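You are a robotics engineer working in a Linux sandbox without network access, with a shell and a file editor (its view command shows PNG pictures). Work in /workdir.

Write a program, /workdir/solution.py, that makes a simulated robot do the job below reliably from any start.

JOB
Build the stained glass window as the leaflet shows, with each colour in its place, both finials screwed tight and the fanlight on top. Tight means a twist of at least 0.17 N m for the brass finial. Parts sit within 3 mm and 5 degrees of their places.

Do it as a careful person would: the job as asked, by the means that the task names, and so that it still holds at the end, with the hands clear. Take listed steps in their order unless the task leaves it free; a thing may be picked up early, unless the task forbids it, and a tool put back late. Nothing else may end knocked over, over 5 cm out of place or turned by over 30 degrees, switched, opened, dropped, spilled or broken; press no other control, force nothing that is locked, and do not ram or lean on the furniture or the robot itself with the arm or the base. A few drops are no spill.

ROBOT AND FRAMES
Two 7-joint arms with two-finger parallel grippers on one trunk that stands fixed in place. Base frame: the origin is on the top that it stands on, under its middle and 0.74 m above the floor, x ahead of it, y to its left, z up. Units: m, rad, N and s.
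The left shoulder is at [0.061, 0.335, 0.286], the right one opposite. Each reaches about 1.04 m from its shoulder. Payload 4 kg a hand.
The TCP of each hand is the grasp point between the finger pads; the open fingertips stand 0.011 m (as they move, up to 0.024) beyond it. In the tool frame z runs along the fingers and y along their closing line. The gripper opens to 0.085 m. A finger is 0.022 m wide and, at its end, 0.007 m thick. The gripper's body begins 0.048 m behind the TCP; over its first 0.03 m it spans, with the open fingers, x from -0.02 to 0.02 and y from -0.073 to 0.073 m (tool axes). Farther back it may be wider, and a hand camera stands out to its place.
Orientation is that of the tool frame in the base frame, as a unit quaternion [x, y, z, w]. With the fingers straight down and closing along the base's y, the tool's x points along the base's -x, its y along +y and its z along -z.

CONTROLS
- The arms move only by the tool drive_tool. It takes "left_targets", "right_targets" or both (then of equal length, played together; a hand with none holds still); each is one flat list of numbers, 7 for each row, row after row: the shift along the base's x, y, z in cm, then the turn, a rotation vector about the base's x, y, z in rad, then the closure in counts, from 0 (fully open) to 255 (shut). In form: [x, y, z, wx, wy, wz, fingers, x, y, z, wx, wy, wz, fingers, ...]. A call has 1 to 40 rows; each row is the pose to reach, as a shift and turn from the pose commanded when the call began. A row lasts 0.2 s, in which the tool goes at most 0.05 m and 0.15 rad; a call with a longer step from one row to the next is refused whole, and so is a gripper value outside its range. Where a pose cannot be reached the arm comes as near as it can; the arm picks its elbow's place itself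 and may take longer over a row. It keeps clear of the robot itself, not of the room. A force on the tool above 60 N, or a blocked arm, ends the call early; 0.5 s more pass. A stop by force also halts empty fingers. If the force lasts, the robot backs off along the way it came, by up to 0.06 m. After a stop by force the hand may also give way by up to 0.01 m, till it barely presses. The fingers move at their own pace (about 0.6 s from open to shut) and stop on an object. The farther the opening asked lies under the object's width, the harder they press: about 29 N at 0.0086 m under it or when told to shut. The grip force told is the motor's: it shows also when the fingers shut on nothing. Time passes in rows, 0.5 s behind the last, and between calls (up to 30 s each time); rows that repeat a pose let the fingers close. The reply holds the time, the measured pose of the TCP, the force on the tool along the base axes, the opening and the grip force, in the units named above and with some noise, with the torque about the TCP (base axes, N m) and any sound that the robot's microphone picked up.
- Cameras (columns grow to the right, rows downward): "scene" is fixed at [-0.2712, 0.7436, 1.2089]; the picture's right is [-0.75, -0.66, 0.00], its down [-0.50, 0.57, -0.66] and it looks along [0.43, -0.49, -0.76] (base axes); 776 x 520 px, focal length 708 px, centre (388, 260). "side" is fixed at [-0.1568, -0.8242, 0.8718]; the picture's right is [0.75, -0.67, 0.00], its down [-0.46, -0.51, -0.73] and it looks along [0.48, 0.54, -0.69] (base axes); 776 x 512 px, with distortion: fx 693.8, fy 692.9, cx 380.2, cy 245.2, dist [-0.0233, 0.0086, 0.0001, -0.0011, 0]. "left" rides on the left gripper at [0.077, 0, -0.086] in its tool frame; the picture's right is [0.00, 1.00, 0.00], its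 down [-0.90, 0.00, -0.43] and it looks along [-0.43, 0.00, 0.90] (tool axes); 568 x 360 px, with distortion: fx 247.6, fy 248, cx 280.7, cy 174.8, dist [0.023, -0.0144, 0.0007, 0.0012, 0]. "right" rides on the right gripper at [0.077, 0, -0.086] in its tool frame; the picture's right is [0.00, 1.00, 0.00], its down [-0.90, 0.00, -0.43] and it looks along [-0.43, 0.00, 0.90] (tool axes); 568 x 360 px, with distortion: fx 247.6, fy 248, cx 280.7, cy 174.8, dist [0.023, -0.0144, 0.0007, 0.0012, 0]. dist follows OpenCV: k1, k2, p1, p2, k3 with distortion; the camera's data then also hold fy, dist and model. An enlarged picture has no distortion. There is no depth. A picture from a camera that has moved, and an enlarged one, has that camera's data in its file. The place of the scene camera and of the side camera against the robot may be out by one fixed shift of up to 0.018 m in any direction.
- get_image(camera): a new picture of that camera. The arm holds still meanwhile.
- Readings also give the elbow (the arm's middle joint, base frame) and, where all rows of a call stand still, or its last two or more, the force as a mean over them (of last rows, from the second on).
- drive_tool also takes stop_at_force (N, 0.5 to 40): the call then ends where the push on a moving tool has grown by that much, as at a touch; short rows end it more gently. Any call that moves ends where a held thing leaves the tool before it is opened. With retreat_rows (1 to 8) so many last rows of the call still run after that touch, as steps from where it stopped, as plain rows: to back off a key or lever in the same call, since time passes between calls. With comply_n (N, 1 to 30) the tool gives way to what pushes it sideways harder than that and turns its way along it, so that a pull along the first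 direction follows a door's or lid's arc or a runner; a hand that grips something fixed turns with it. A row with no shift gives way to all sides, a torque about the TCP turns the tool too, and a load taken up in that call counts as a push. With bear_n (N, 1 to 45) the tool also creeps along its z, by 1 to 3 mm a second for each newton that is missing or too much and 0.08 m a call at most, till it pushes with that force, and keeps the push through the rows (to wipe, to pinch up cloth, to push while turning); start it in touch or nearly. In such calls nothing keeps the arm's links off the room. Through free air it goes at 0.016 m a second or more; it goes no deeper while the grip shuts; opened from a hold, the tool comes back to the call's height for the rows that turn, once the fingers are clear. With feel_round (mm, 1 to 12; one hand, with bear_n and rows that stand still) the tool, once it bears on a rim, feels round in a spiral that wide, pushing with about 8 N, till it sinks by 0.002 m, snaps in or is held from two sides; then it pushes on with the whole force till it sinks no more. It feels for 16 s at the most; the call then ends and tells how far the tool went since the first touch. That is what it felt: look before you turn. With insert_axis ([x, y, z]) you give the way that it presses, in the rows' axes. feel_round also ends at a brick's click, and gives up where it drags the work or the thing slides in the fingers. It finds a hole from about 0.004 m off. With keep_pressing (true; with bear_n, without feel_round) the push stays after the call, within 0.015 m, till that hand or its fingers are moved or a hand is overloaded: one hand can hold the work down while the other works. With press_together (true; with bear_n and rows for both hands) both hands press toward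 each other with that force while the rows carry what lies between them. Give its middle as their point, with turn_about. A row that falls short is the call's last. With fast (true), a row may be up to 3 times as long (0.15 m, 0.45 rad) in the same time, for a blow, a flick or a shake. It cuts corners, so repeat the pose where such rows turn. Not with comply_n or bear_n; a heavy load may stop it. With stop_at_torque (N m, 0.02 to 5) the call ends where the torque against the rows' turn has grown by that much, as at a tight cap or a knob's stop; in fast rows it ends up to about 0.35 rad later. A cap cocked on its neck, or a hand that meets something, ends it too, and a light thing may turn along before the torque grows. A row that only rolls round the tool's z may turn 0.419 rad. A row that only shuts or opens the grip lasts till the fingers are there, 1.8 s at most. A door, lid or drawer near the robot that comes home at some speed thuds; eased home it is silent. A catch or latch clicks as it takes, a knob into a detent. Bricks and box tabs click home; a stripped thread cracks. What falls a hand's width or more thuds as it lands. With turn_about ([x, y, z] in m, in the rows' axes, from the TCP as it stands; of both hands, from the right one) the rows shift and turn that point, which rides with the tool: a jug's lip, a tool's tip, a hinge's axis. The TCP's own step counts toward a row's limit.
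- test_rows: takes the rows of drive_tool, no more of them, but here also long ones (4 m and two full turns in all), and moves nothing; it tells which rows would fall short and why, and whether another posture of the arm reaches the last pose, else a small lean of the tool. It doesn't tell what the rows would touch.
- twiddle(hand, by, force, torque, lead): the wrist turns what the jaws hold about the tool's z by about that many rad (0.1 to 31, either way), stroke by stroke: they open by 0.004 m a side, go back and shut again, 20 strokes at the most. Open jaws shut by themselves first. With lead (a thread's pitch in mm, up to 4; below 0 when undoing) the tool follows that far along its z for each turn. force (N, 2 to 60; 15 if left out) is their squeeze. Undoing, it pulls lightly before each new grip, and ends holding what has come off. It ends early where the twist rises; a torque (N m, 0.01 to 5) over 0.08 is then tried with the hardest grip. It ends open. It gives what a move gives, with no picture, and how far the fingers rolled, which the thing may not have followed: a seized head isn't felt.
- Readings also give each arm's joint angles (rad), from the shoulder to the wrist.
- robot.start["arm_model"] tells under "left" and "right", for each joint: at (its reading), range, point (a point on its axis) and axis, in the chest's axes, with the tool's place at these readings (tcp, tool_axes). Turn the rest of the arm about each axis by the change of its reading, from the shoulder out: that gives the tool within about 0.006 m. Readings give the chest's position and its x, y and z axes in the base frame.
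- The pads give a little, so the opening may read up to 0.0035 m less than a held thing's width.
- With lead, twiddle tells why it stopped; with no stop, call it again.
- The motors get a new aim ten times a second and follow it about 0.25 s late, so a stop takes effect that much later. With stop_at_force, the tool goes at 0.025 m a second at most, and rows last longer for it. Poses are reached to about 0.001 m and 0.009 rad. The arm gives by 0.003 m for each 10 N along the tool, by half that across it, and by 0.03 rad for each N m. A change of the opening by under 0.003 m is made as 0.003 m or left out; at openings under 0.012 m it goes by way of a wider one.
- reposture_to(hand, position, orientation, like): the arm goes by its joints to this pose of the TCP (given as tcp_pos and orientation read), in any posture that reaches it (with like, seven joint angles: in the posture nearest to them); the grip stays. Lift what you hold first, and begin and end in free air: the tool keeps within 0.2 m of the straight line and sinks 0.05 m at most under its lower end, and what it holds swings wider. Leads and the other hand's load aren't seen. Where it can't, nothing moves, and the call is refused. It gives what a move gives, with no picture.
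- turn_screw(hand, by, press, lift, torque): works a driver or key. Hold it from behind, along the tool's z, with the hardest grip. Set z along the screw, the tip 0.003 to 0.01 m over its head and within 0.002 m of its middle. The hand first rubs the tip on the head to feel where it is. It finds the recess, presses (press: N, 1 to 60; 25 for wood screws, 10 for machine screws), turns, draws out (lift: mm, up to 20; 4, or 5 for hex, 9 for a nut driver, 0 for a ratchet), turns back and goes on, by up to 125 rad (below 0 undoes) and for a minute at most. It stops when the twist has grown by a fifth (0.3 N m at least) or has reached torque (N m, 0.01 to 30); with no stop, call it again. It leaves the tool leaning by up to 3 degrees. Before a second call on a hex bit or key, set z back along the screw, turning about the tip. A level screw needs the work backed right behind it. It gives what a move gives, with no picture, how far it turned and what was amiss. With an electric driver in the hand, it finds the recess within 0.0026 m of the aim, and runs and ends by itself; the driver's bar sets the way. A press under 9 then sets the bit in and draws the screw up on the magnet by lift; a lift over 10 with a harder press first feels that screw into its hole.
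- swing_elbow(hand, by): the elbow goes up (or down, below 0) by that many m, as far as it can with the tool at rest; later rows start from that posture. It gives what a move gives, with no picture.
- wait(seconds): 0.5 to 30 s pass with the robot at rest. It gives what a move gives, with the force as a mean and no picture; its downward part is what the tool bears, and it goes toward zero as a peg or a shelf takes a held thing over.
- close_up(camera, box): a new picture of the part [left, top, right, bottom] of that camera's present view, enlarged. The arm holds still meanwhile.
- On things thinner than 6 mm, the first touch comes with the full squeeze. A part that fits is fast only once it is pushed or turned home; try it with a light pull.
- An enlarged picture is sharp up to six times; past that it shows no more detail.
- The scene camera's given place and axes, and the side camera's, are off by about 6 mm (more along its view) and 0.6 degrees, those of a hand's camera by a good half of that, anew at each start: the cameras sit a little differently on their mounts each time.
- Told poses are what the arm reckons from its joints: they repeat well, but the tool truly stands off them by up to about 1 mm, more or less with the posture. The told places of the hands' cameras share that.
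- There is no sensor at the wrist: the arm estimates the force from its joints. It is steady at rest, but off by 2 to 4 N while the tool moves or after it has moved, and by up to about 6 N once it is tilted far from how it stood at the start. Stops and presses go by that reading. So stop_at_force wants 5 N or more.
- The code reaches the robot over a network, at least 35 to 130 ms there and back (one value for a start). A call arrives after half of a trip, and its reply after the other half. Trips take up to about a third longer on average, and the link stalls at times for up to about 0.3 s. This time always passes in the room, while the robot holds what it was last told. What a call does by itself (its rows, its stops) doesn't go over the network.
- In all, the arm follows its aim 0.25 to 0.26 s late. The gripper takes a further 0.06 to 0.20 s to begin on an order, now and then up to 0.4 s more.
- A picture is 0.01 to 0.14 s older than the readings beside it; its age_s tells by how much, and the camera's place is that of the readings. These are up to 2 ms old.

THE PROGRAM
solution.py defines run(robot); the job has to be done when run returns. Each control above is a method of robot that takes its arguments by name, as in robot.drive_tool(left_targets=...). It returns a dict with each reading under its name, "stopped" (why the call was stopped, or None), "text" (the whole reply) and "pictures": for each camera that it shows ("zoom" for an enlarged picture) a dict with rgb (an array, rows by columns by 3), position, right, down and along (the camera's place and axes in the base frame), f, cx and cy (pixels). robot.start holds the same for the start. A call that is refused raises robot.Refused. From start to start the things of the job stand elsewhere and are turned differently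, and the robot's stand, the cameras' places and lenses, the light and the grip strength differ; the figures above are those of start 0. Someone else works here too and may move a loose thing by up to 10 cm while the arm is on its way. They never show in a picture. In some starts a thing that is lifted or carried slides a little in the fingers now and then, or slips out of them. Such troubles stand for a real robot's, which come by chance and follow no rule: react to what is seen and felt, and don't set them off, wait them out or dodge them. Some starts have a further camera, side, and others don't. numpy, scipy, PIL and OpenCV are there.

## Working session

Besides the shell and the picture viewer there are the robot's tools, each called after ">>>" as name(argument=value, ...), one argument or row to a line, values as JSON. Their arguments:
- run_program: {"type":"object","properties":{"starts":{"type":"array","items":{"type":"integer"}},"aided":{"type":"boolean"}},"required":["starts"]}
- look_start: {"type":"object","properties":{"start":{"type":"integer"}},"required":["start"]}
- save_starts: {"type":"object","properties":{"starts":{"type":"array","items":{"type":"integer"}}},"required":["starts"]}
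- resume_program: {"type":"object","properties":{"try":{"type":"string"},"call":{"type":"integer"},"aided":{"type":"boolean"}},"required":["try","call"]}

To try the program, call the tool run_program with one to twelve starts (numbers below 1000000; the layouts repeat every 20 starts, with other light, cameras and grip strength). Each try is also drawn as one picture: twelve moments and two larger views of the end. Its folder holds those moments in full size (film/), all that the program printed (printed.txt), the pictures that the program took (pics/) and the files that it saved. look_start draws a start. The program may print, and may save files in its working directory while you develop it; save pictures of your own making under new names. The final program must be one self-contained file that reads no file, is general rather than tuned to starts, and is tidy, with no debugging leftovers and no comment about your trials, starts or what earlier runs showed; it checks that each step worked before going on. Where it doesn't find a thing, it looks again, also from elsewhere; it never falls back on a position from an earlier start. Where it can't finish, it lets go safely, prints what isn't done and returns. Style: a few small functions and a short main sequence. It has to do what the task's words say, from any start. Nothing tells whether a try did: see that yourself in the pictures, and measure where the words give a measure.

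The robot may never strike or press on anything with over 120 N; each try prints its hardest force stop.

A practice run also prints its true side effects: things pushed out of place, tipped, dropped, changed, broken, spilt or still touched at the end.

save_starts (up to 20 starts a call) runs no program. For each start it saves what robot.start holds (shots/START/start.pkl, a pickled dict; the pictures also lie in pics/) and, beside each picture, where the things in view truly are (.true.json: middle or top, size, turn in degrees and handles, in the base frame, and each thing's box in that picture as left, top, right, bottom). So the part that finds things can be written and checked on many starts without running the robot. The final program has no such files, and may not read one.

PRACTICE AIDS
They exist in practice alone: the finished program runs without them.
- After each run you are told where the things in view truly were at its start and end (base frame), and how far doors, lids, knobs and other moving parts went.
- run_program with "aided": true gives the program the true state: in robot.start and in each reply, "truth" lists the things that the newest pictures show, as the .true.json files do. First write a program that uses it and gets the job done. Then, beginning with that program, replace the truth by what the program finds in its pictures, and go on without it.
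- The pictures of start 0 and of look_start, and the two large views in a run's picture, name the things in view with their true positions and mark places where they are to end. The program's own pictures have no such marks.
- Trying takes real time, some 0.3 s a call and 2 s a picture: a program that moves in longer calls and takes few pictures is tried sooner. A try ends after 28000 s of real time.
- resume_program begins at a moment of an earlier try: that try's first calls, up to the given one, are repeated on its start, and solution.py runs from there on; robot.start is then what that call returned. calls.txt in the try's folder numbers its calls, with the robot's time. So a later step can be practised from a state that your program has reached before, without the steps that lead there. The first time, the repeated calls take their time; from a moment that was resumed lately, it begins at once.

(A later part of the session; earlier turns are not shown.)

```bash
cd /workdir && for i in 0 1 2; do echo == $i; grep -v '^$' runs/011_start$i/printed.txt | cut -c1-170 | head -120; done
```

```text
== 0
hover 52.2 [([0.0, -1.0, -147.0], -90.0, 0, 0.0416), ([0.0, -1.0, -85.0], -90.0, 90, 0.0256)]  
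down 53.4 [([0.0, -0.0, -66.0], -90.0, 0, 0.0416), ([0.0, 0.0, -35.0], -90.0, 90, 0.0256)]  
GRIP 54.6 [([0.0, 0.0, -66.0], -90.0, 0, 0.018), ([0.0, 0.0, -35.0], -90.0, 89, 0.006)]  
lift 55.5 [([1.0, -1.0, -67.0], -90.0, 0, 0.018), ([1.0, -0.0, -34.0], -90.0, 89, 0.006)]  
up 57.3 [([0.0, 0.0, -67.0], -90.0, 0, 0.018), ([0.0, -1.0, -34.0], -90.0, 89, 0.006)]  
out 59.3 [([-0.0, -1.0, -67.0], -90.0, 0, 0.018), ([-0.0, -0.0, -34.0], -90.0, 89, 0.006)]  
back 61.4 [([1.0, -1.0, -67.0], -90.0, 0, 0.018), ([1.0, 0.0, -35.0], -90.0, 90, 0.006)]  
over 63.2 [([-0.0, -0.0, -68.0], -90.0, 0, 0.018), ([0.0, 0.0, -35.0], -90.0, 90, 0.006)]  
trim 63.9 [([0.0, 0.0, -67.0], -90.0, 0, 0.018), ([0.0, 0.0, -35.0], -90.0, 90, 0.006)]  
in 66.2 [([-0.0, 0.0, -67.0], -90.0, 0, 0.018), ([0.0, -0.0, -35.0], -90.0, 90, 0.006)] stopped in row 6 (right hand): the force on the tool changed by as much as was ask
open 67.3 [([-0.0, 0.0, -74.0], -90.0, 0, 0.042), ([-5.0, -0.0, -36.0], -90.0, 101, 0.0248)]  
away 68.7 [([0.0, 0.0, -154.0], -90.0, 0, 0.042), ([-4.0, -3.0, -104.0], -90.0, 99, 0.0248)]  
hover 70.1 [([-0.0, 0.0, -146.0], -90.0, 0, 0.042), ([0.0, -1.0, -84.0], -90.0, 90, 0.0248)]  
down 71.2 [([-1.0, 0.0, -66.0], -90.0, 0, 0.042), ([-0.0, 0.0, -35.0], -90.0, 90, 0.0248)]  
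GRIP 72.4 [([-0.0, 0.0, -66.0], -90.0, 0, 0.018), ([-0.0, 0.0, -35.0], -90.0, 89, 0.006)]  
lift 73.3 [([0.0, 0.0, -66.0], -90.0, 0, 0.018), ([-0.0, 1.0, -36.0], -90.0, 89, 0.006)]  
up 75.2 [([-1.0, 0.0, -66.0], -90.0, 0, 0.018), ([-0.0, 1.0, -35.0], -90.0, 89, 0.006)]  
out 77.2 [([-1.0, 0.0, -66.0], -90.0, 0, 0.018), ([-1.0, -1.0, -35.0], -90.0, 89, 0.006)]  
back 78.9 [([-0.0, -34.0, -296.0], -90.0, 3, 0.0), ([0.0, 1.0, -35.0], -90.0, 90, 0.006)] stopped in row 7 (left hand): the held thing left the tool; the commanded pose i
over 80.9 [([1.0, -54.0, -106.0], -90.0, 3, 0.0), ([0.0, 0.0, -35.0], -90.0, 90, 0.006)]  
trim 81.6 [([-0.0, -55.0, -107.0], -90.0, 3, 0.0), ([0.0, 0.0, -36.0], -90.0, 90, 0.006)]  
in 83.8 [([-0.0, -55.0, -65.0], -90.0, 3, 0.0), ([-0.0, 1.0, -35.0], -90.0, 89, 0.006)]  
open 85.0 [([-0.0, -55.0, -66.0], -90.0, 3, 0.0416), ([0.0, 1.0, -34.0], -90.0, 91, 0.0248)]  
away 86.2 [([0.0, -55.0, -145.0], -90.0, 3, 0.0416), ([-0.0, 1.0, -95.0], -90.0, 90, 0.0248)]  
hover 88.0 [([0.0, 1.0, -146.0], -90.0, 0, 0.0416), ([-1.0, -1.0, -85.0], -90.0, 90, 0.0248)]  
down 89.3 [([-0.0, 0.0, -66.0], -90.0, 0, 0.0416), ([0.0, 1.0, -35.0], -90.0, 90, 0.0248)]  
GRIP 90.5 [([0.0, -0.0, -66.0], -90.0, 0, 0.018), ([0.0, 1.0, -35.0], -90.0, 90, 0.006)]  
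lift 92.0 [([-0.0, -0.0, -66.0], -90.0, 0, 0.018), ([1.0, -0.0, -35.0], -90.0, 90, 0.006)]  
up 93.8 [([0.0, -0.0, -67.0], -90.0, 0, 0.018), ([1.0, 0.0, -35.0], -90.0, 90, 0.006)]  
out 95.9 [([-0.0, 0.0, -68.0], -90.0, 0, 0.018), ([-1.0, 1.0, -35.0], -90.0, 90, 0.006)]  
back 98.0 [([1.0, 0.0, -68.0], -90.0, 0, 0.018), ([0.0, 1.0, -35.0], -90.0, 90, 0.006)]  
over 100.0 [([0.0, 0.0, -68.0], -90.0, 0, 0.018), ([1.0, -0.0, -35.0], -90.0, 90, 0.006)]  
trim 100.7 [([0.0, 0.0, -68.0], -90.0, 0, 0.018), ([1.0, 1.0, -35.0], -90.0, 90, 0.006)]  
in 102.9 [([1.0, 0.0, -67.0], -90.0, 0, 0.018), ([0.0, 1.0, -35.0], -90.0, 90, 0.006)]  
open 104.5 [([1.0, 0.0, -67.0], -90.0, 0, 0.042), ([0.0, 1.0, -34.0], -90.0, 90, 0.0248)]  
away 105.7 [([0.0, -0.0, -146.0], -90.0, 0, 0.042), ([1.0, 0.0, -94.0], -90.0, 90, 0.0248)]  
hover 106.8 [([-0.0, -0.0, -146.0], -90.0, 0, 0.042), ([-1.0, -0.0, -85.0], -90.0, 90, 0.0248)]  
down 107.9 [([0.0, 1.0, -66.0], -90.0, 0, 0.042), ([0.0, 1.0, -35.0], -90.0, 90, 0.0248)]  
GRIP 109.1 [([0.0, 1.0, -66.0], -90.0, 0, 0.018), ([0.0, 1.0, -35.0], -90.0, 91, 0.006)]  
lift 109.8 [([0.0, 0.0, -67.0], -90.0, 0, 0.018), ([0.0, 1.0, -36.0], -90.0, 91, 0.006)]  
up 111.6 [([1.0, 0.0, -66.0], -90.0, 0, 0.018), ([0.0, 0.0, -35.0], -90.0, 91, 0.006)]  
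out 113.7 [([1.0, -0.0, -67.0], -90.0, 0, 0.018), ([0.0, 1.0, -36.0], -90.0, 90, 0.006)]  
back 115.9 [([-0.0, 0.0, -67.0], -90.0, 0, 0.018), ([0.0, 0.0, -35.0], -90.0, 90, 0.006)]  
over 117.8 [([0.0, 0.0, -66.0], -90.0, 0, 0.018), ([1.0, 0.0, -35.0], -90.0, 90, 0.006)]  
trim 118.6 [([0.0, 0.0, -67.0], -90.0, 0, 0.018), ([1.0, 0.0, -35.0], -90.0, 90, 0.006)]  
in 121.1 [([-0.0, 0.0, -67.0], -90.0, 0, 0.018), ([0.0, 1.0, -36.0], -90.0, 90, 0.006)] stopped in row 5 (right hand): the force on the tool changed by as much as was ask
open 122.5 [([1.0, 0.0, -67.0], -90.0, 0, 0.042), ([0.0, 1.0, -36.0], -90.0, 90, 0.0248)]  
away 123.7 [([-0.0, 0.0, -148.0], -90.0, 0, 0.042), ([0.0, 1.0, -95.0], -90.0, 90, 0.0248)]  
hover 124.9 [([0.0, -0.0, -146.0], -90.0, 0, 0.042), ([-0.0, -0.0, -84.0], -90.0, 90, 0.0248)]  
down 126.0 [([1.0, -0.0, -66.0], -90.0, 0, 0.042), ([0.0, 1.0, -35.0], -90.0, 90, 0.0248)]  
GRIP 127.7 [([0.0, 0.0, -66.0], -90.0, 0, 0.018), ([0.0, 1.0, -35.0], -90.0, 91, 0.006)]  
lift 128.4 [([-0.0, 0.0, -66.0], -90.0, 0, 0.018), ([0.0, -0.0, -34.0], -90.0, 91, 0.006)]  
up 130.4 [([1.0, 1.0, -66.0], -90.0, 0, 0.018), ([0.0, -0.0, -35.0], -90.0, 91, 0.006)]  
out 132.5 [([0.0, 0.0, -66.0], -90.0, 0, 0.018), ([-1.0, 0.0, -35.0], -90.0, 90, 0.006)]  
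back 135.2 [([0.0, 0.0, -66.0], -90.0, 0, 0.018), ([0.0, 0.0, -35.0], -90.0, 90, 0.006)]  
over 137.0 [([0.0, 1.0, -66.0], -90.0, 0, 0.018), ([-0.0, 1.0, -41.0], -90.0, 90, 0.006)]  
trim 138.5 [([0.0, 1.0, -66.0], -90.0, 0, 0.018), ([1.0, 1.0, -41.0], -90.0, 90, 0.006)]  
in 140.8 [([-0.0, 0.0, -67.0], -90.0, 0, 0.018), ([0.0, 1.0, -41.0], -90.0, 89, 0.006)] stopped in row 5 (right hand): the force on the tool changed by as much as was ask
open 141.8 [([-0.0, 0.0, -72.0], -90.0, 0, 0.042), ([0.0, 1.0, -41.0], -90.0, 89, 0.0248)]  
away 142.9 [([0.0, 1.0, -152.0], -90.0, 0, 0.042), ([-1.0, 0.0, -102.0], -90.0, 90, 0.0248)]  
hover 144.6 [([-1.0, -1.0, -146.0], -90.0, 0, 0.042), ([0.0, 0.0, -84.0], -90.0, 90, 0.0248)]  
down 145.9 [([1.0, 0.0, -66.0], -90.0, 0, 0.042), ([0.0, -0.0, -35.0], -90.0, 90, 0.0248)]  
GRIP 147.6 [([1.0, 0.0, -66.0], -90.0, 0, 0.018), ([0.0, -0.0, -35.0], -90.0, 90, 0.006)]  
lift 148.4 [([-0.0, 0.0, -66.0], -90.0, 0, 0.018), ([0.0, -0.0, -35.0], -90.0, 90, 0.006)]  
up 150.2 [([0.0, 0.0, -66.0], -90.0, 0, 0.018), ([0.0, -1.0, -35.0], -90.0, 90, 0.006)]  
out 152.3 [([-1.0, 1.0, -67.0], -90.0, 0, 0.018), ([0.0, 0.0, -35.0], -90.0, 90, 0.006)]  
back 154.4 [([0.0, 1.0, -67.0], -90.0, 0, 0.018), ([1.0, 0.0, -35.0], -90.0, 90, 0.006)]  
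over 156.1 [([0.0, 0.0, -67.0], -90.0, 0, 0.018), ([1.0, 0.0, -35.0], -90.0, 90, 0.006)]  
trim 156.9 [([-0.0, 0.0, -66.0], -90.0, 0, 0.018), ([0.0, -1.0, -35.0], -90.0, 90, 0.006)]  
in 159.1 [([-0.0, 0.0, -66.0], -90.0, 0, 0.018), ([0.0, 0.0, -35.0], -90.0, 90, 0.006)]  
open 160.3 [([-0.0, 0.0, -66.0], -90.0, 0, 0.042), ([0.0, 0.0, -35.0], -90.0, 90, 0.0248)]  
away 161.4 [([0.0, 1.0, -146.0], -90.0, 0, 0.042), ([0.0, 0.0, -96.0], -90.0, 90, 0.0248)]  
hover 162.8 [([-1.0, -0.0, -145.0], -90.0, 0, 0.042), ([0.0, 1.0, -84.0], -90.0, 90, 0.0248)]  
down 164.0 [([1.0, 0.0, -66.0], -90.0, 0, 0.042), ([-0.0, 2.0, -34.0], -90.0, 90, 0.0248)]  
GRIP 165.6 [([1.0, 0.0, -66.0], -90.0, 0, 0.018), ([-0.0, 2.0, -35.0], -90.0, 90, 0.006)]  
lift 166.4 [([0.0, 0.0, -66.0], -90.0, 0, 0.018), ([0.0, 1.0, -34.0], -90.0, 90, 0.006)]  
up 168.2 [([-0.0, 0.0, -66.0], -90.0, 0, 0.018), ([0.0, 1.0, -35.0], -90.0, 90, 0.006)]  
out 170.3 [([0.0, -0.0, -67.0], -90.0, 0, 0.018), ([-0.0, 2.0, -35.0], -90.0, 90, 0.006)]  
back 172.4 [([0.0, 0.0, -67.0], -90.0, 0, 0.018), ([0.0, 2.0, -34.0], -90.0, 90, 0.006)]  
over 175.0 [([1.0, 1.0, -66.0], -90.0, 0, 0.018), ([0.0, 1.0, -35.0], -90.0, 90, 0.006)]  
trim 175.7 [([1.0, 1.0, -67.0], -90.0, 0, 0.018), ([0.0, 1.0, -35.0], -90.0, 90, 0.006)]  
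in 177.9 [([-0.0, 0.0, -66.0], -90.0, 0, 0.018), ([1.0, 1.0, -35.0], -90.0, 90, 0.006)]  
open 179.1 [([-0.0, -5.0, -67.0], -90.0, 3, 0.042), ([-0.0, 1.0, -35.0], -90.0, 90, 0.0248)]  
away 180.4 [([-1.0, -5.0, -146.0], -90.0, 3, 0.042), ([-1.0, 1.0, -95.0], -90.0, 90, 0.0248)]  
== 1
hover 53.0 [([1.0, 1.0, -147.0], -90.0, 0, 0.0414), ([-0.0, -1.0, -85.0], -90.0, 90, 0.0255)]  
down 54.4 [([-1.0, -0.0, -65.0], -90.0, 0, 0.0414), ([0.0, 0.0, -36.0], -90.0, 90, 0.0255)]  
GRIP 56.0 [([-1.0, -0.0, -66.0], -90.0, 0, 0.0179), ([0.0, 0.0, -35.0], -90.0, 89, 0.0061)]  
lift 57.6 [([-1.0, -0.0, -66.0], -90.0, 0, 0.0179), ([0.0, 0.0, -35.0], -90.0, 89, 0.0061)]  
up 60.1 [([0.0, 0.0, -66.0], -90.0, 0, 0.0179), ([-0.0, -0.0, -36.0], -90.0, 89, 0.0061)]  
out 62.8 [([-0.0, -0.0, -66.0], -90.0, 0, 0.0179), ([-0.0, 0.0, -36.0], -90.0, 90, 0.0061)]  
back 65.5 [([0.0, 0.0, -66.0], -90.0, 0, 0.0179), ([-0.0, 0.0, -35.0], -90.0, 90, 0.0061)]  
over 68.0 [([0.0, 0.0, -66.0], -90.0, 0, 0.0179), ([-0.0, 1.0, -36.0], -90.0, 90, 0.0061)]  
trim 68.8 [([0.0, 0.0, -66.0], -90.0, 0, 0.0179), ([0.0, 1.0, -35.0], -90.0, 90, 0.0061)]  
in 71.0 [([-0.0, -0.0, -66.0], -90.0, 0, 0.0179), ([-0.0, 0.0, -35.0], -90.0, 90, 0.0061)]  
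open 72.0 [([-2.0, -0.0, -66.0], -90.0, 1, 0.0414), ([-0.0, 0.0, -35.0], -90.0, 91, 0.0247)]  
away 73.3 [([0.0, 0.0, -146.0], -90.0, 0, 0.0414), ([0.0, -0.0, -96.0], -90.0, 90, 0.0247)]  
hover 74.4 [([-0.0, -0.0, -145.0], -90.0, 0, 0.0414), ([-0.0, 0.0, -85.0], -90.0, 90, 0.0247)]  
down 75.3 [([-1.0, -1.0, -66.0], -90.0, 0, 0.0414), ([0.0, -0.0, -35.0], -90.0, 90, 0.0247)]  
GRIP 77.0 [([-0.0, 0.0, -66.0], -90.0, 0, 0.0179), ([0.0, -0.0, -35.0], -90.0, 90, 0.0061)]  
lift 78.5 [([-0.0, 0.0, -67.0], -90.0, 0, 0.0179), ([1.0, 0.0, -35.0], -90.0, 90, 0.0061)]  
up 80.3 [([-1.0, 0.0, -66.0], -90.0, 0, 0.0179), ([1.0, -1.0, -35.0], -90.0, 90, 0.0061)]  
out 83.0 [([1.0, 0.0, -67.0], -90.0, 0, 0.0179), ([0.0, -0.0, -35.0], -90.0, 90, 0.0061)]  
back 85.8 [([0.0, 0.0, -67.0], -90.0, 0, 0.0179), ([-1.0, 0.0, -35.0], -90.0, 90, 0.0061)]  
over 88.1 [([-0.0, 0.0, -67.0], -90.0, 0, 0.0179), ([0.0, -0.0, -34.0], -90.0, 90, 0.0061)]  
trim 88.8 [([-0.0, 0.0, -67.0], -90.0, 0, 0.0179), ([0.0, -0.0, -34.0], -90.0, 90, 0.0061)]  
in 91.0 [([0.0, 0.0, -66.0], -90.0, 0, 0.0179), ([1.0, -0.0, -35.0], -90.0, 90, 0.0061)]  
open 92.2 [([-1.0, 0.0, -66.0], -90.0, 0, 0.0414), ([0.0, -0.0, -35.0], -90.0, 90, 0.0247)]  
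away 93.5 [([0.0, 0.0, -145.0], -90.0, 0, 0.0414), ([1.0, -1.0, -95.0], -90.0, 90, 0.0247)]  
hover 94.8 [([0.0, -0.0, -146.0], -90.0, 0, 0.0414), ([-1.0, -1.0, -85.0], -90.0, 90, 0.0247)]  
down 96.0 [([-0.0, 1.0, -66.0], -90.0, 0, 0.0414), ([0.0, 0.0, -35.0], -90.0, 90, 0.0247)]  
GRIP 97.1 [([0.0, 1.0, -65.0], -90.0, 0, 0.0179), ([1.0, 1.0, -35.0], -90.0, 91, 0.0061)]  
lift 98.0 [([0.0, 0.0, -66.0], -90.0, 0, 0.0179), ([1.0, 1.0, -35.0], -90.0, 91, 0.0061)]  
up 100.6 [([-0.0, 1.0, -66.0], -90.0, 0, 0.0179), ([1.0, 1.0, -35.0], -90.0, 91, 0.0061)]  
out 103.3 [([0.0, 1.0, -66.0], -90.0, 0, 0.0179), ([0.0, 2.0, -35.0], -90.0, 91, 0.0061)]  
back 106.0 [([0.0, 0.0, -66.0], -90.0, 0, 0.0179), ([0.0, 1.0, -34.0], -90.0, 90, 0.0061)]  
over 108.5 [([-1.0, 1.0, -66.0], -90.0, 0, 0.0179), ([1.0, 1.0, -35.0], -90.0, 90, 0.0061)]  
trim 109.3 [([-1.0, 1.0, -66.0], -90.0, 0, 0.0179), ([0.0, 1.0, -35.0], -90.0, 90, 0.0061)]  
in 111.5 [([0.0, 0.0, -66.0], -90.0, 0, 0.0179), ([0.0, 1.0, -35.0], -90.0, 90, 0.0061)]  
open 112.5 [([0.0, 0.0, -66.0], -90.0, 0, 0.0414), ([0.0, 1.0, -35.0], -90.0, 90, 0.0247)]  
away 113.8 [([0.0, 1.0, -146.0], -90.0, 0, 0.0414), ([0.0, 1.0, -95.0], -90.0, 90, 0.0247)]  
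hover 115.8 [([-1.0, -2.0, -146.0], -90.0, 0, 0.0414), ([0.0, -0.0, -84.0], -90.0, 90, 0.0247)]  
down 117.7 [([1.0, 1.0, -66.0], -90.0, 0, 0.0414), ([0.0, -0.0, -35.0], -90.0, 90, 0.0247)]  
GRIP 118.9 [([-0.0, 1.0, -66.0], -90.0, 0, 0.0179), ([-0.0, -0.0, -35.0], -90.0, 89, 0.0061)]  
lift 120.4 [([0.0, 1.0, -67.0], -90.0, 0, 0.0179), ([0.0, -0.0, -36.0], -90.0, 89, 0.0061)]  
up 122.3 [([-0.0, 1.0, -66.0], -90.0, 0, 0.0179), ([-0.0, -0.0, -36.0], -90.0, 90, 0.0061)]  
out 125.1 [([-0.0, 1.0, -67.0], -90.0, 0, 0.0179), ([1.0, -0.0, -35.0], -90.0, 90, 0.0061)]  
back 127.8 [([-0.0, 1.0, -66.0], -90.0, 0, 0.0179), ([0.0, -1.0, -35.0], -90.0, 90, 0.0061)]  
over 129.6 [([0.0, 0.0, -67.0], -90.0, 0, 0.0179), ([-0.0, 0.0, -36.0], -90.0, 90, 0.0061)]  
trim 130.3 [([-0.0, 0.0, -67.0], -90.0, 0, 0.0179), ([-0.0, 0.0, -35.0], -90.0, 90, 0.0061)]  
in 132.5 [([-0.0, 0.0, -66.0], -90.0, 0, 0.0179), ([0.0, -0.0, -35.0], -90.0, 90, 0.0061)]  
open 133.5 [([-0.0, -5.0, -66.0], -90.0, 3, 0.0414), ([0.0, -0.0, -35.0], -90.0, 90, 0.0247)]  
away 135.4 [([0.0, -5.0, -146.0], -90.0, 3, 0.0414), ([-0.0, 1.0, -95.0], -90.0, 90, 0.0247)]  
hover 136.7 [([-1.0, -0.0, -146.0], -90.0, 0, 0.0414), ([0.0, -1.0, -85.0], -90.0, 90, 0.0247)]  
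down 138.0 [([-1.0, -0.0, -66.0], -90.0, 0, 0.0414), ([0.0, -0.0, -34.0], -90.0, 90, 0.0247)]  
GRIP 139.7 [([-0.0, -0.0, -66.0], -90.0, 0, 0.0179), ([0.0, -0.0, -34.0], -90.0, 90, 0.0061)]  
lift 140.4 [([-0.0, -0.0, -66.0], -90.0, 0, 0.0179), ([-0.0, -0.0, -34.0], -90.0, 90, 0.0061)]  
up 142.2 [([-0.0, 0.0, -66.0], -90.0, 0, 0.0179), ([-0.0, -0.0, -34.0], -90.0, 90, 0.0061)]  
out 144.9 [([-0.0, -0.0, -66.0], -90.0, 0, 0.0179), ([-0.0, -0.0, -34.0], -90.0, 90, 0.0061)]  
back 147.7 [([-1.0, -0.0, -66.0], -90.0, 0, 0.0179), ([0.0, -0.0, -34.0], -90.0, 90, 0.0061)]  
over 150.2 [([-0.0, -0.0, -66.0], -90.0, 0, 0.0179), ([0.0, 0.0, -34.0], -90.0, 90, 0.0061)]  
trim 151.7 [([0.0, -0.0, -66.0], -90.0, 0, 0.0179), ([0.0, -0.0, -34.0], -90.0, 90, 0.0061)]  
in 153.9 [([-0.0, 0.0, -66.0], -90.0, 0, 0.0179), ([0.0, -1.0, -35.0], -90.0, 90, 0.0061)]  
open 155.1 [([-1.0, -6.0, -66.0], -90.0, 3, 0.0414), ([0.0, -1.0, -35.0], -90.0, 90, 0.0247)]  
away 156.4 [([-1.0, -6.0, -146.0], -90.0, 3, 0.0414), ([0.0, -0.0, -94.0], -90.0, 90, 0.0247)]  
hover 157.6 [([0.0, -0.0, -145.0], -90.0, 0, 0.0414), ([0.0, 0.0, -85.0], -90.0, 90, 0.0247)]  
down 158.8 [([1.0, -0.0, -66.0], -90.0, 0, 0.0414), ([0.0, 0.0, -35.0], -90.0, 90, 0.0247)]  
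GRIP 159.9 [([0.0, 1.0, -66.0], -90.0, 0, 0.0179), ([0.0, 0.0, -35.0], -90.0, 90, 0.0061)]  
lift 161.5 [([0.0, 0.0, -66.0], -90.0, 0, 0.0179), ([-0.0, 0.0, -35.0], -90.0, 90, 0.0061)]  
up 163.2 [([-1.0, 0.0, -67.0], -90.0, 0, 0.0179), ([0.0, 0.0, -35.0], -90.0, 90, 0.0061)]  
out 165.9 [([0.0, 1.0, -67.0], -90.0, 0, 0.0179), ([0.0, -0.0, -35.0], -90.0, 90, 0.0061)]  
back 168.7 [([0.0, 1.0, -67.0], -90.0, 0, 0.0179), ([1.0, 0.0, -35.0], -90.0, 90, 0.0061)]  
over 171.0 [([0.0, 1.0, -67.0], -90.0, 0, 0.0179), ([-0.0, -0.0, -36.0], -90.0, 90, 0.0061)]  
trim 171.8 [([0.0, 1.0, -67.0], -90.0, 0, 0.0179), ([-0.0, 1.0, -36.0], -90.0, 90, 0.0061)]  
in 174.0 [([-0.0, 0.0, -66.0], -90.0, 0, 0.0179), ([-0.0, 0.0, -35.0], -90.0, 90, 0.0061)]  
open 175.1 [([-1.0, 0.0, -66.0], -90.0, 1, 0.0414), ([-0.0, 0.0, -35.0], -90.0, 90, 0.0247)]  
away 176.3 [([-0.0, -0.0, -146.0], -90.0, 0, 0.0414), ([0.0, 0.0, -95.0], -90.0, 90, 0.0247)]  
hover 178.1 [([-0.0, 0.0, -146.0], -90.0, 0, 0.0414), ([0.0, 0.0, -84.0], -90.0, 90, 0.0247)]  
down 179.1 [([1.0, -0.0, -65.0], -90.0, 0, 0.0414), ([-0.0, -0.0, -36.0], -90.0, 90, 0.0247)]  
GRIP 180.8 [([-0.0, -0.0, -65.0], -90.0, 0, 0.0179), ([-0.0, -0.0, -36.0], -90.0, 89, 0.0061)]  
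lift 181.7 [([-1.0, 1.0, -66.0], -90.0, 0, 0.0179), ([-0.0, 0.0, -36.0], -90.0, 89, 0.0061)]  
up 184.2 [([0.0, 0.0, -66.0], -90.0, 0, 0.0179), ([-1.0, -0.0, -36.0], -90.0, 89, 0.0061)]  
out 186.9 [([0.0, 0.0, -66.0], -90.0, 0, 0.0179), ([-1.0, -0.0, -36.0], -90.0, 90, 0.0061)]  
back 189.7 [([-1.0, 0.0, -66.0], -90.0, 0, 0.0179), ([0.0, -0.0, -36.0], -90.0, 90, 0.0061)]  
over 192.2 [([0.0, 1.0, -66.0], -90.0, 0, 0.0179), ([-0.0, 0.0, -35.0], -90.0, 90, 0.0061)]  
trim 192.9 [([0.0, 1.0, -66.0], -90.0, 0, 0.0179), ([-0.0, -0.0, -35.0], -90.0, 90, 0.0061)]  
in 195.1 [([-0.0, 0.0, -66.0], -90.0, 0, 0.0179), ([-0.0, -0.0, -36.0], -90.0, 90, 0.0061)]  
open 196.3 [([-0.0, 0.0, -66.0], -90.0, 0, 0.0414), ([-0.0, -0.0, -35.0], -90.0, 90, 0.0247)]  
away 197.6 [([-0.0, -1.0, -147.0], -90.0, 0, 0.0414), ([0.0, -0.0, -95.0], -90.0, 90, 0.0247)]  
hover 198.7 [([0.0, 1.0, -146.0], -90.0, 0, 0.0414), ([-0.0, -1.0, -85.0], -90.0, 90, 0.0247)]  
down 199.7 [([0.0, -1.0, -65.0], -90.0, 0, 0.0414), ([0.0, -1.0, -34.0], -90.0, 90, 0.0247)]  
GRIP 200.8 [([0.0, -1.0, -66.0], -90.0, 0, 0.0179), ([0.0, -1.0, -35.0], -90.0, 90, 0.0061)]  
lift 202.3 [([0.0, -0.0, -66.0], -90.0, 0, 0.0179), ([0.0, -0.0, -35.0], -90.0, 90, 0.0061)]  
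up 204.1 [([-0.0, -0.0, -66.0], -90.0, 0, 0.0179), ([0.0, -0.0, -35.0], -90.0, 90, 0.0061)]  
out 206.8 [([0.0, -0.0, -66.0], -90.0, 0, 0.0179), ([-0.0, -1.0, -35.0], -90.0, 90, 0.0061)]  
back 209.6 [([-0.0, -0.0, -66.0], -90.0, 0, 0.0179), ([0.0, 0.0, -34.0], -90.0, 90, 0.0061)]  
over 211.1 [([-1.0, -1.0, -66.0], -90.0, 0, 0.0179), ([1.0, -0.0, -35.0], -90.0, 90, 0.0061)]  
trim 211.9 [([0.0, -1.0, -66.0], -90.0, 0, 0.0179), ([0.0, -0.0, -34.0], -90.0, 90, 0.0061)]  
in 214.8 [([-0.0, -0.0, -66.0], -90.0, 0, 0.0179), ([0.0, -0.0, -35.0], -90.0, 90, 0.0061)]  
open 215.8 [([-0.0, -0.0, -66.0], -90.0, 0, 0.0414), ([0.0, -0.0, -35.0], -90.0, 90, 0.0247)]  
away 217.0 [([-0.0, -1.0, -146.0], -90.0, 0, 0.0414), ([1.0, -1.0, -95.0], -90.0, 90, 0.0247)]  
hover 218.4 [([0.0, 1.0, -146.0], -90.0, 0, 0.0414), ([-1.0, 1.0, -84.0], -90.0, 90, 0.0247)]  
down 219.6 [([0.0, -1.0, -66.0], -90.0, 0, 0.0414), ([0.0, 1.0, -36.0], -90.0, 90, 0.0247)]  
GRIP 221.2 [([0.0, -1.0, -65.0], -90.0, 0, 0.0179), ([0.0, 1.0, -36.0], -90.0, 91, 0.0061)]  
lift 222.0 [([0.0, -1.0, -66.0], -90.0, 0, 0.0179), ([0.0, 1.0, -36.0], -90.0, 91, 0.0061)]  
up 223.8 [([-0.0, -1.0, -66.0], -90.0, 0, 0.0179), ([1.0, 1.0, -36.0], -90.0, 91, 0.0061)]  
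out 225.9 [([-0.0, -1.0, -65.0], -90.0, 0, 0.0179), ([-0.0, 1.0, -36.0], -90.0, 91, 0.0061)]  
back 228.0 [([0.0, -1.0, -65.0], -90.0, 0, 0.0179), ([1.0, 0.0, -35.0], -90.0, 91, 0.0061)]  
over 229.9 [([-0.0, -1.0, -66.0], -90.0, 0, 0.0179), ([1.0, 1.0, -36.0], -90.0, 91, 0.0061)]  
trim 230.7 [([-0.0, -1.0, -66.0], -90.0, 0, 0.0179), ([0.0, 1.0, -35.0], -90.0, 91, 0.0061)]  
in 232.9 [([0.0, -1.0, -66.0], -90.0, 0, 0.0179), ([-0.0, 1.0, -36.0], -90.0, 90, 0.0061)]  
open 233.9 [([1.0, -1.0, -66.0], -90.0, 1, 0.0414), ([-0.0, 1.0, -34.0], -90.0, 90, 0.0247)]  
away 235.1 [([-0.0, 0.0, -146.0], -90.0, 0, 0.0414), ([0.0, 1.0, -95.0], -90.0, 90, 0.0247)]  
== 2
move right t 4.5 p [ 0.4135 -0.3873  0.3991] err mm [-36.5 132.7  -0.9] rot [-0.001  0.001 -0.802] F [0.3 0.4 0.2] w 0.0851 0.0
    >> right hand out of reach, approached as far as the arm can: row 7 (row 7: joint 6, 7 at its end (1 is at the shoulder); short by 0.013 m and 0.07 rad)
move right t 31.4 p [ 0.4117 -0.388   0.3981] err mm [141.7 132.   38.1] rot [ 0.007 -0.004 -0.796] F [ 1.4 -0.8  0.2] w 0.0851 0.1
    >> right hand out of reach, approached as far as the arm can: row 1 (row 1: joint 6, 7 at its end (1 is at the shoulder); short by 0.026 m and 0.105 rad)
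move right t 36.7 p [ 0.37   -0.0499  0.3196] err mm [  0.  -69.9  -0.4] rot [ 0.002  0.011 -1.538] F [ 1.  -0.7  0.1] w 0.0851 0.1
    >> right hand out of reach, approached as far as the arm can: row 1 (row 1: joint 1, 7 at its end (1 is at the shoulder); short by 0.005 m and 0.087 rad)
move right t 37.8 p [ 0.3695 -0.0502  0.32  ] err mm [  -0.5 -140.2    0. ] rot [-0.009  0.013 -3.104] F [ 1.1 -0.5 -0.1] w 0.0851 0.1
    >> right hand out of reach, approached as far as the arm can: row 1 (row 1: joint 1, 7 at its end (1 is at the shoulder); short by 0.006 m and 0.122 rad)
move right t 38.8 p [ 0.3682 -0.0535  0.3194] err mm [ 18.2 146.5 -40.6] rot [ 0.013  0.009 -1.528] F [ 1.4 -0.1 -0.1] w 0.0851 0.0
    >> right hand out of reach, approached as far as the arm can: row 1 (row 1: joint 1, 7 at its end (1 is at the shoulder); short by 0.01 m and 0.105 rad)
move right t 40.4 p [ 0.3604 -0.2048  0.3361] err mm [ 10.4 215.2 -23.9] rot [ 0.003 -0.     0.023] F [1.4 0.4 1.1] w 0.0851 0.1
    >> right hand out of reach, approached as far as the arm can: row 5 (row 5: joint 6, 7 at its end (1 is at the shoulder); short by 0.033 m and 0.0 rad)
hover 41.9 [([-9.0, -30.0, -246.0], -90.0, 0, 0.0416), ([-32.0, -117.0, -287.0], -90.0, 90, 0.0256)]  
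down 43.5 [([-8.0, -22.0, -229.0], -90.0, 0, 0.0416), ([-34.0, -97.0, -268.0], -90.0, 90, 0.0256)]  
GRIP 44.7 [([-8.0, -22.0, -229.0], -90.0, 0, 0.0), ([-33.0, -97.0, -268.0], -90.0, 90, 0.0)]  
lift 46.3 [([-8.0, -22.0, -258.0], -90.0, 0, 0.0), ([-32.0, -97.0, -272.0], -90.0, 90, 0.0)]  
up 47.1 [([-8.0, -22.0, -291.0], -90.0, 0, 0.0), ([-31.0, -98.0, -277.0], -90.0, 90, 0.0)]  
out 49.1 [([-8.0, 90.0, -291.0], -90.0, 0, 0.0), ([-31.0, -303.0, -277.0], -90.0, 90, 0.0)]  
back 51.1 [([-8.0, 9.0, -291.0], -90.0, 0, 0.0), ([-29.0, -89.0, -276.0], -90.0, 90, 0.0)]  
over 51.9 [([-7.0, 22.0, -270.0], -90.0, 0, 0.0), ([-30.0, -81.0, -267.0], -90.0, 90, 0.0)]  
trim 52.7 [([-6.0, -23.0, -271.0], -90.0, 0, 0.0), ([-30.0, -78.0, -267.0], -90.0, 90, 0.0)]  
in 62.6 [([-6.0, -23.0, -65.0], -90.0, 0, 0.0), ([-29.0, -78.0, -35.0], -90.0, 90, 0.0)]  
open 63.9 [([-6.0, -23.0, -66.0], -90.0, 0, 0.0416), ([-29.0, -78.0, -35.0], -90.0, 90, 0.0249)]  
away 65.1 [([-6.0, -23.0, -146.0], -90.0, 0, 0.0416), ([-29.0, -78.0, -95.0], -90.0, 90, 0.0249)]  
hover 66.5 [([-4.0, -14.0, -145.0], -90.0, 0, 0.0416), ([-20.0, -4.0, -91.0], -90.0, 90, 0.0249)]  
down 67.3 [([-3.0, -10.0, -130.0], -90.0, 0, 0.0416), ([-18.0, -0.0, -90.0], -90.0, 90, 0.0249)]  
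GRIP 68.5 [([-3.0, -11.0, -130.0], -90.0, 0, 0.0), ([-18.0, -0.0, -90.0], -90.0, 90, 0.0)]  
lift 69.5 [([-3.0, -11.0, -160.0], -90.0, 0, 0.0), ([-18.0, -1.0, -120.0], -90.0, 90, 0.0)]  
up 70.3 [([-2.0, -11.0, -193.0], -90.0, 0, 0.0), ([-17.0, -2.0, -142.0], -90.0, 90, 0.0)]  
out 72.5 [([-3.0, 129.0, -193.0], -90.0, 0, 0.0), ([-17.0, -252.0, -142.0], -90.0, 90, 0.0)]  
back 74.5 [([-3.0, -11.0, -193.0], -90.0, 0, 0.0), ([-16.0, -1.0, -142.0], -90.0, 90, 0.0)]  
over 75.3 [([-2.0, -9.0, -175.0], -90.0, 0, 0.0), ([-15.0, 2.0, -140.0], -90.0, 90, 0.0)]  
trim 76.2 [([-2.0, -7.0, -176.0], -90.0, 0, 0.0), ([-15.0, 3.0, -141.0], -90.0, 90, 0.0)]  
in 79.6 [([-3.0, -7.0, -118.0], -90.0, 0, 0.0), ([-15.0, 3.0, -81.0], -90.0, 90, 0.0)] stopped in row 9 (left hand): the force on the tool changed by as much as was asked
open 80.9 [([-1.0, -7.0, -117.0], -90.0, 0, 0.0416), ([-15.0, 3.0, -81.0], -90.0, 90, 0.0249)]  
away 82.1 [([-1.0, -7.0, -197.0], -90.0, 0, 0.0416), ([-14.0, 3.0, -142.0], -90.0, 90, 0.0249)]  
hover 83.1 [([-1.0, -24.0, -180.0], -90.0, 0, 0.0416), ([-14.0, 4.0, -139.0], -90.0, 90, 0.0249)]  
down 84.0 [([-2.0, 26.0, -151.0], -90.0, 0, 0.0416), ([-15.0, 5.0, -137.0], -90.0, 90, 0.0249)]  
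GRIP 85.3 [([-2.0, 27.0, -151.0], -90.0, 0, 0.0), ([-15.0, 5.0, -137.0], -90.0, 90, 0.0)]  
lift 86.1 [([-1.0, 27.0, -182.0], -90.0, 0, 0.0), ([-14.0, 4.0, -157.0], -90.0, 90, 0.0)]  
up 86.9 [([-1.0, 27.0, -215.0], -90.0, 0, 0.0), ([-14.0, 3.0, -169.0], -90.0, 90, 0.0)]  
out 89.1 [([-1.0, 107.0, -214.0], -90.0, 0, 0.0), ([-13.0, -248.0, -169.0], -90.0, 90, 0.0)]  
back 91.8 [([-1.0, 27.0, -214.0], -90.0, 0, 0.0), ([-13.0, 2.0, -170.0], -90.0, 90, 0.0)]  
over 92.7 [([-1.0, 20.0, -187.0], -90.0, 0, 0.0), ([-15.0, 4.0, -166.0], -90.0, 90, 0.0)]  
trim 94.3 [([-1.0, 14.0, -187.0], -90.0, 0, 0.0), ([-14.0, 4.0, -166.0], -90.0, 90, 0.0)]  
in 98.9 [([-1.0, 14.0, -105.0], -90.0, 0, 0.0), ([-15.0, 4.0, -76.0], -90.0, 90, 0.0)] stopped in row 13 (left hand): the force on the tool changed by as much as was aske
open 100.1 [([-2.0, 14.0, -105.0], -90.0, 0, 0.0412), ([-15.0, 4.0, -76.0], -90.0, 90, 0.0249)]  
away 101.3 [([0.0, 14.0, -186.0], -90.0, 0, 0.0412), ([-14.0, 5.0, -137.0], -90.0, 90, 0.0249)]  
hover 102.4 [([0.0, -11.0, -172.0], -90.0, 0, 0.0412), ([-11.0, 15.0, -128.0], -90.0, 90, 0.0249)]  
down 103.2 [([-0.0, 7.0, -145.0], -90.0, 0, 0.0412), ([-10.0, 20.0, -120.0], -90.0, 90, 0.0249)]  
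GRIP 104.5 [([0.0, 7.0, -145.0], -90.0, 0, 0.0), ([-10.0, 20.0, -120.0], -90.0, 90, 0.0)]  
lift 105.4 [([-1.0, 7.0, -175.0], -90.0, 0, 0.0), ([-8.0, 18.0, -150.0], -90.0, 90, 0.0)]  
up 106.3 [([0.0, 7.0, -209.0], -90.0, 0, 0.0), ([-8.0, 18.0, -150.0], -90.0, 90, 0.0)]  
out 109.0 [([-1.0, 147.0, -209.0], -90.0, 0, 0.0), ([-9.0, -232.0, -149.0], -90.0, 90, 0.0)]  
back 111.8 [([-1.0, 8.0, -209.0], -90.0, 0, 0.0), ([-8.0, 18.0, -150.0], -90.0, 90, 0.0)]  
over 112.8 [([-0.0, 25.0, -174.0], -90.0, 0, 0.0), ([-6.0, 23.0, -140.0], -90.0, 90, 0.0)]  
trim 114.4 [([-1.0, -14.0, -175.0], -90.0, 0, 0.0), ([-4.0, 25.0, -140.0], -90.0, 90, 0.0)]  
in 118.3 [([-1.0, -14.0, -106.0], -90.0, 0, 0.0), ([-5.0, 25.0, -71.0], -90.0, 90, 0.0)] stopped in row 11 (left hand): the force on the tool changed by as much as was as
open 119.5 [([-2.0, -14.0, -105.0], -90.0, 1, 0.042), ([-5.0, 25.0, -71.0], -90.0, 90, 0.0249)]  
away 120.7 [([0.0, -14.0, -186.0], -90.0, 0, 0.042), ([-4.0, 25.0, -131.0], -90.0, 90, 0.0249)]  
hover 121.9 [([0.0, -1.0, -145.0], -90.0, 0, 0.042), ([1.0, -0.0, -84.0], -90.0, 90, 0.0249)]  
down 122.9 [([-0.0, 1.0, -66.0], -90.0, 0, 0.042), ([0.0, -0.0, -35.0], -90.0, 90, 0.0249)]  
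GRIP 124.2 [([0.0, 1.0, -67.0], -90.0, 0, 0.0181), ([1.0, -0.0, -36.0], -92.0, 91, 0.0065)]  
lift 125.0 [([0.0, 1.0, -67.0], -90.0, 0, 0.0181), ([1.0, 0.0, -35.0], -93.0, 91, 0.0061)]  
up 127.0 [([1.0, 0.0, -67.0], -90.0, 0, 0.0181), ([2.0, 0.0, -36.0], -93.0, 92, 0.0061)]  
out 129.7 [([-0.0, 0.0, -67.0], -90.0, 0, 0.0181), ([1.0, -0.0, -36.0], -93.0, 92, 0.0061)]  
back 132.5 [([0.0, 1.0, -67.0], -90.0, 0, 0.0181), ([2.0, -0.0, -35.0], -93.0, 92, 0.0061)]  
over 134.9 [([0.0, 1.0, -67.0], -90.0, 0, 0.0181), ([2.0, -0.0, -35.0], -93.0, 92, 0.0061)]  
trim 135.7 [([0.0, 1.0, -67.0], -90.0, 0, 0.0181), ([2.0, 0.0, -35.0], -93.0, 92, 0.0061)]  
in 137.9 [([-0.0, 0.0, -67.0], -90.0, 0, 0.0181), ([2.0, 0.0, -35.0], -93.0, 92, 0.0061)] stopped in row 6 (right hand): the force on the tool changed by as much as was a
open 139.1 [([1.0, 0.0, -75.0], -90.0, 0, 0.0416), ([2.0, 4.0, -43.0], -91.0, 91, 0.0249)]  
away 141.1 [([-1.0, 1.0, -156.0], -90.0, 0, 0.042), ([3.0, 4.0, -103.0], -91.0, 90, 0.0249)]  
hover 142.2 [([0.0, -11.0, -153.0], -90.0, 0, 0.042), ([-9.0, 30.0, -100.0], -91.0, 90, 0.0249)]  
down 143.0 [([-0.0, -21.0, -136.0], -90.0, 0, 0.042), ([-9.0, 31.0, -99.0], -91.0, 90, 0.0249)]  
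GRIP 144.2 [([-0.0, -21.0, -135.0], -90.0, 0, 0.0), ([-9.0, 31.0, -99.0], -91.0, 90, 0.0)]  
lift 145.2 [([-0.0, -21.0, -166.0], -90.0, 0, 0.0), ([-8.0, 29.0, -129.0], -91.0, 90, 0.0)]  
up 146.0 [([-1.0, -21.0, -199.0], -90.0, 0, 0.0), ([-8.0, 29.0, -139.0], -91.0, 90, 0.0)]  
out 148.8 [([0.0, 118.0, -199.0], -90.0, 0, 0.0), ([-8.0, -221.0, -140.0], -91.0, 90, 0.0)]  
back 151.6 [([0.0, -21.0, -198.0], -90.0, 0, 0.0), ([-7.0, 28.0, -141.0], -91.0, 90, 0.0)]  
over 153.2 [([-1.0, -29.0, -180.0], -90.0, 0, 0.0), ([-7.0, 30.0, -138.0], -91.0, 90, 0.0)]  
trim 154.0 [([-0.0, 25.0, -180.0], -90.0, 0, 0.0), ([-8.0, 31.0, -138.0], -91.0, 90, 0.0)]  
in 159.3 [([-0.0, 25.0, -72.0], -90.0, 0, 0.0), ([-8.0, 30.0, -43.0], -91.0, 90, 0.0)] stopped in row 15 (right hand): the force on the tool changed by as much as was ask
open 160.5 [([-0.0, 25.0, -72.0], -90.0, 0, 0.0416), ([-16.0, 31.0, -44.0], -90.0, 99, 0.0249)]  
away 161.9 [([-1.0, 25.0, -153.0], -90.0, 0, 0.0416), ([-15.0, 31.0, -103.0], -90.0, 99, 0.0249)]  
```

```bash
cd /workdir && cat > tmp/slip.py <<'E'
import re,ast,numpy as np
for i in range(10):
    prev=None; n=0; ev=[]
    for l in open(f'runs/011_start{i}/printed.txt'):
        m=re.match(r'(\w+) ([\d.]+) (\[\(.*\)\]) (.*)',l)
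        if not m:
            if 'out of reach' in l: ev.append('OOR')
            continue
        tag,t,d,rest=m.groups(); d=ast.literal_eval(d)
        if tag=='GRIP': n+=1
        if tag in('lift','up','out','back','over','trim') and prev and len(d)==2:
            for k in (0,1):
                if prev[k][3]>0.002:
                    dd=np.array(d[k][0])-prev[k][0]
                    if np.abs(dd).max()>2.5 or abs(d[k][2]-prev[k][2])>2 or d[k][3]<0.002: ev.append((n,tag,t,'bar' if k==0 else 'pane',dd.tolist(),d[k][1:],rest[:50]))
        prev=d
    print(i,n,ev)
E
python3 tmp/slip.py; cat runs/011_start2/calls.txt | head -8 | cut -c1-200; ls runs/011_start2
```

```text
0 7 [(2, 'back', '78.9', 'bar', [1.0, -34.0, -230.0], (-90.0, 3, 0.0), 'stopped in row 7 (left hand): the held thing left '), (5, 'over', '137.0', 'pane', [-0.0, 1.0, -6.0], (-90.0, 90, 0.006), ' ')]
1 9 []
2 6 ['OOR', 'OOR', 'OOR', 'OOR', 'OOR', 'OOR']
3 2 [(2, 'lift', '72.4', 'bar', [1.0, -2.0, -13.0], (-90.0, 0, 0.0179), ' '), (2, 'out', '75.4', 'bar', [0.0, 36.0, -217.0], (-90.0, 3, 0.0), 'stopped in row 4 (left hand): the held thing left ')]
4 9 []
5 7 ['OOR', 'OOR', 'OOR', 'OOR', 'OOR', 'OOR']
6 9 ['OOR', 'OOR', 'OOR', 'OOR', 'OOR', 'OOR']
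7 9 []
8 9 []
9 3 [(1, 'over', '66.7', 'pane', [0.0, 0.0, -6.0], (-90.0, 90, 0.0059), ' '), (3, 'lift', '98.4', 'pane', [-5.0, 2.0, -31.0], (-90.0, 99, 0.0), 'stopped in row 1 (right hand): the held thing left'), (3, 'out', '101.2', 'bar', [-0.0, 39.0, 17.0], (-90.0, 49, 0.0181), ' ')]
1 1.2 s drive_tool
2 2.2 s drive_tool
3 4.5 s drive_tool
4 4.6 s get_image
5 7.8 s drive_tool
6 8.0 s get_image
7 9.6 s drive_tool
8 9.7 s get_image
calls.txt
film
film.png
log.pkl
pics
printed.txt
solution.py
```

```bash
cd /workdir && cat vlog.py geo.py && python3 vlog.py runs/011_start1 tmp/a.png 3 1 0 1 2 3 4 5 6 7 8 9 10 11
```

```text
import sys,pickle,cv2,numpy as np
# vlog.py run out cols scale [indices]
L=pickle.load(open(sys.argv[1]+'/log.pkl','rb'))
out,cols,sc=sys.argv[2],int(sys.argv[3]),float(sys.argv[4])
idx=[int(a) for a in sys.argv[5:]] or range(len(L))
ims=[]
for i in idx:
    im=L[i]['pic']['rgb'][:,:,::-1]
    im=(255*(im/255.)**0.7).astype(np.uint8)
    s=sc*568/im.shape[1]
    im=cv2.resize(im,None,fx=s,fy=s,interpolation=cv2.INTER_CUBIC if s>1 else cv2.INTER_AREA)
    cv2.putText(im,f"{i} {L[i]['hand']} {L[i]['tag']}",(5,15),0,0.5,(0,255,255),1); ims.append(im)
H=max(i.shape[0] for i in ims);W=max(i.shape[1] for i in ims)
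rows=(len(ims)+cols-1)//cols
M=np.zeros((rows*H,cols*W,3),np.uint8)
for k,i in enumerate(ims): M[k//cols*H:k//cols*H+i.shape[0],k%cols*W:k%cols*W+i.shape[1]]=i
cv2.imwrite(out,M); print(len(L))
import numpy as np, cv2, pickle
from scipy.spatial.transform import Rotation as Rot
from scipy.optimize import least_squares
def load(run): return pickle.load(open(f'runs/{run}/log.pkl','rb'))
def campose(pic, he=np.zeros(6)):
    R=np.array([pic['right'],pic['down'],pic['along']]).T
    U,_,V=np.linalg.svd(R); R=U@V
    return np.array(pic['position'])+R@he[:3], R@Rot.from_rotvec(he[3:]).as_matrix()
def K(pic): return np.array([[pic['f'],0,pic['cx']],[0,pic.get('fy',pic['f']),pic['cy']],[0,0,1.]])
def norm(pic,uv,off=0.0):
    return cv2.undistortPoints(np.array(uv,float).reshape(-1,1,2)+off,K(pic),np.array(pic.get('dist',np.zeros(5)),float)).reshape(-1,2)
def proj(pic,X,he=np.zeros(6),off=0.0):
    c,R=campose(pic,he); x=(np.atleast_2d(X)-c)@R
    return cv2.projectPoints(x,np.zeros(3),np.zeros(3),K(pic),np.array(pic.get('dist',np.zeros(5)),float))[0].reshape(-1,2)-off
def ray(pic,uv,he=np.zeros(6),off=0.0):
    c,R=campose(pic,he); n=norm(pic,uv,off); d=np.c_[n,np.ones(len(n))]@R.T
    return c,d/np.linalg.norm(d,axis=1)[:,None]
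def onplane(pic,uv,axis,val,he=np.zeros(6),off=0.0):
    c,d=ray(pic,uv,he,off); return c+d*((val-c[axis])/d[:,axis])[:,None]
def tri(obs,he=np.zeros(6),off=0.0):
    A=np.zeros((3,3));b=np.zeros(3);rs=[]
    for pic,uv in obs:
        c,d=ray(pic,[uv],he,off);M=np.eye(3)-np.outer(d[0],d[0]);A+=M;b+=M@c;rs.append((M,c))
    X=np.linalg.solve(A,b);return X,[round(float(np.linalg.norm(M@(X-c))*1e3),2) for M,c in rs]
14
```

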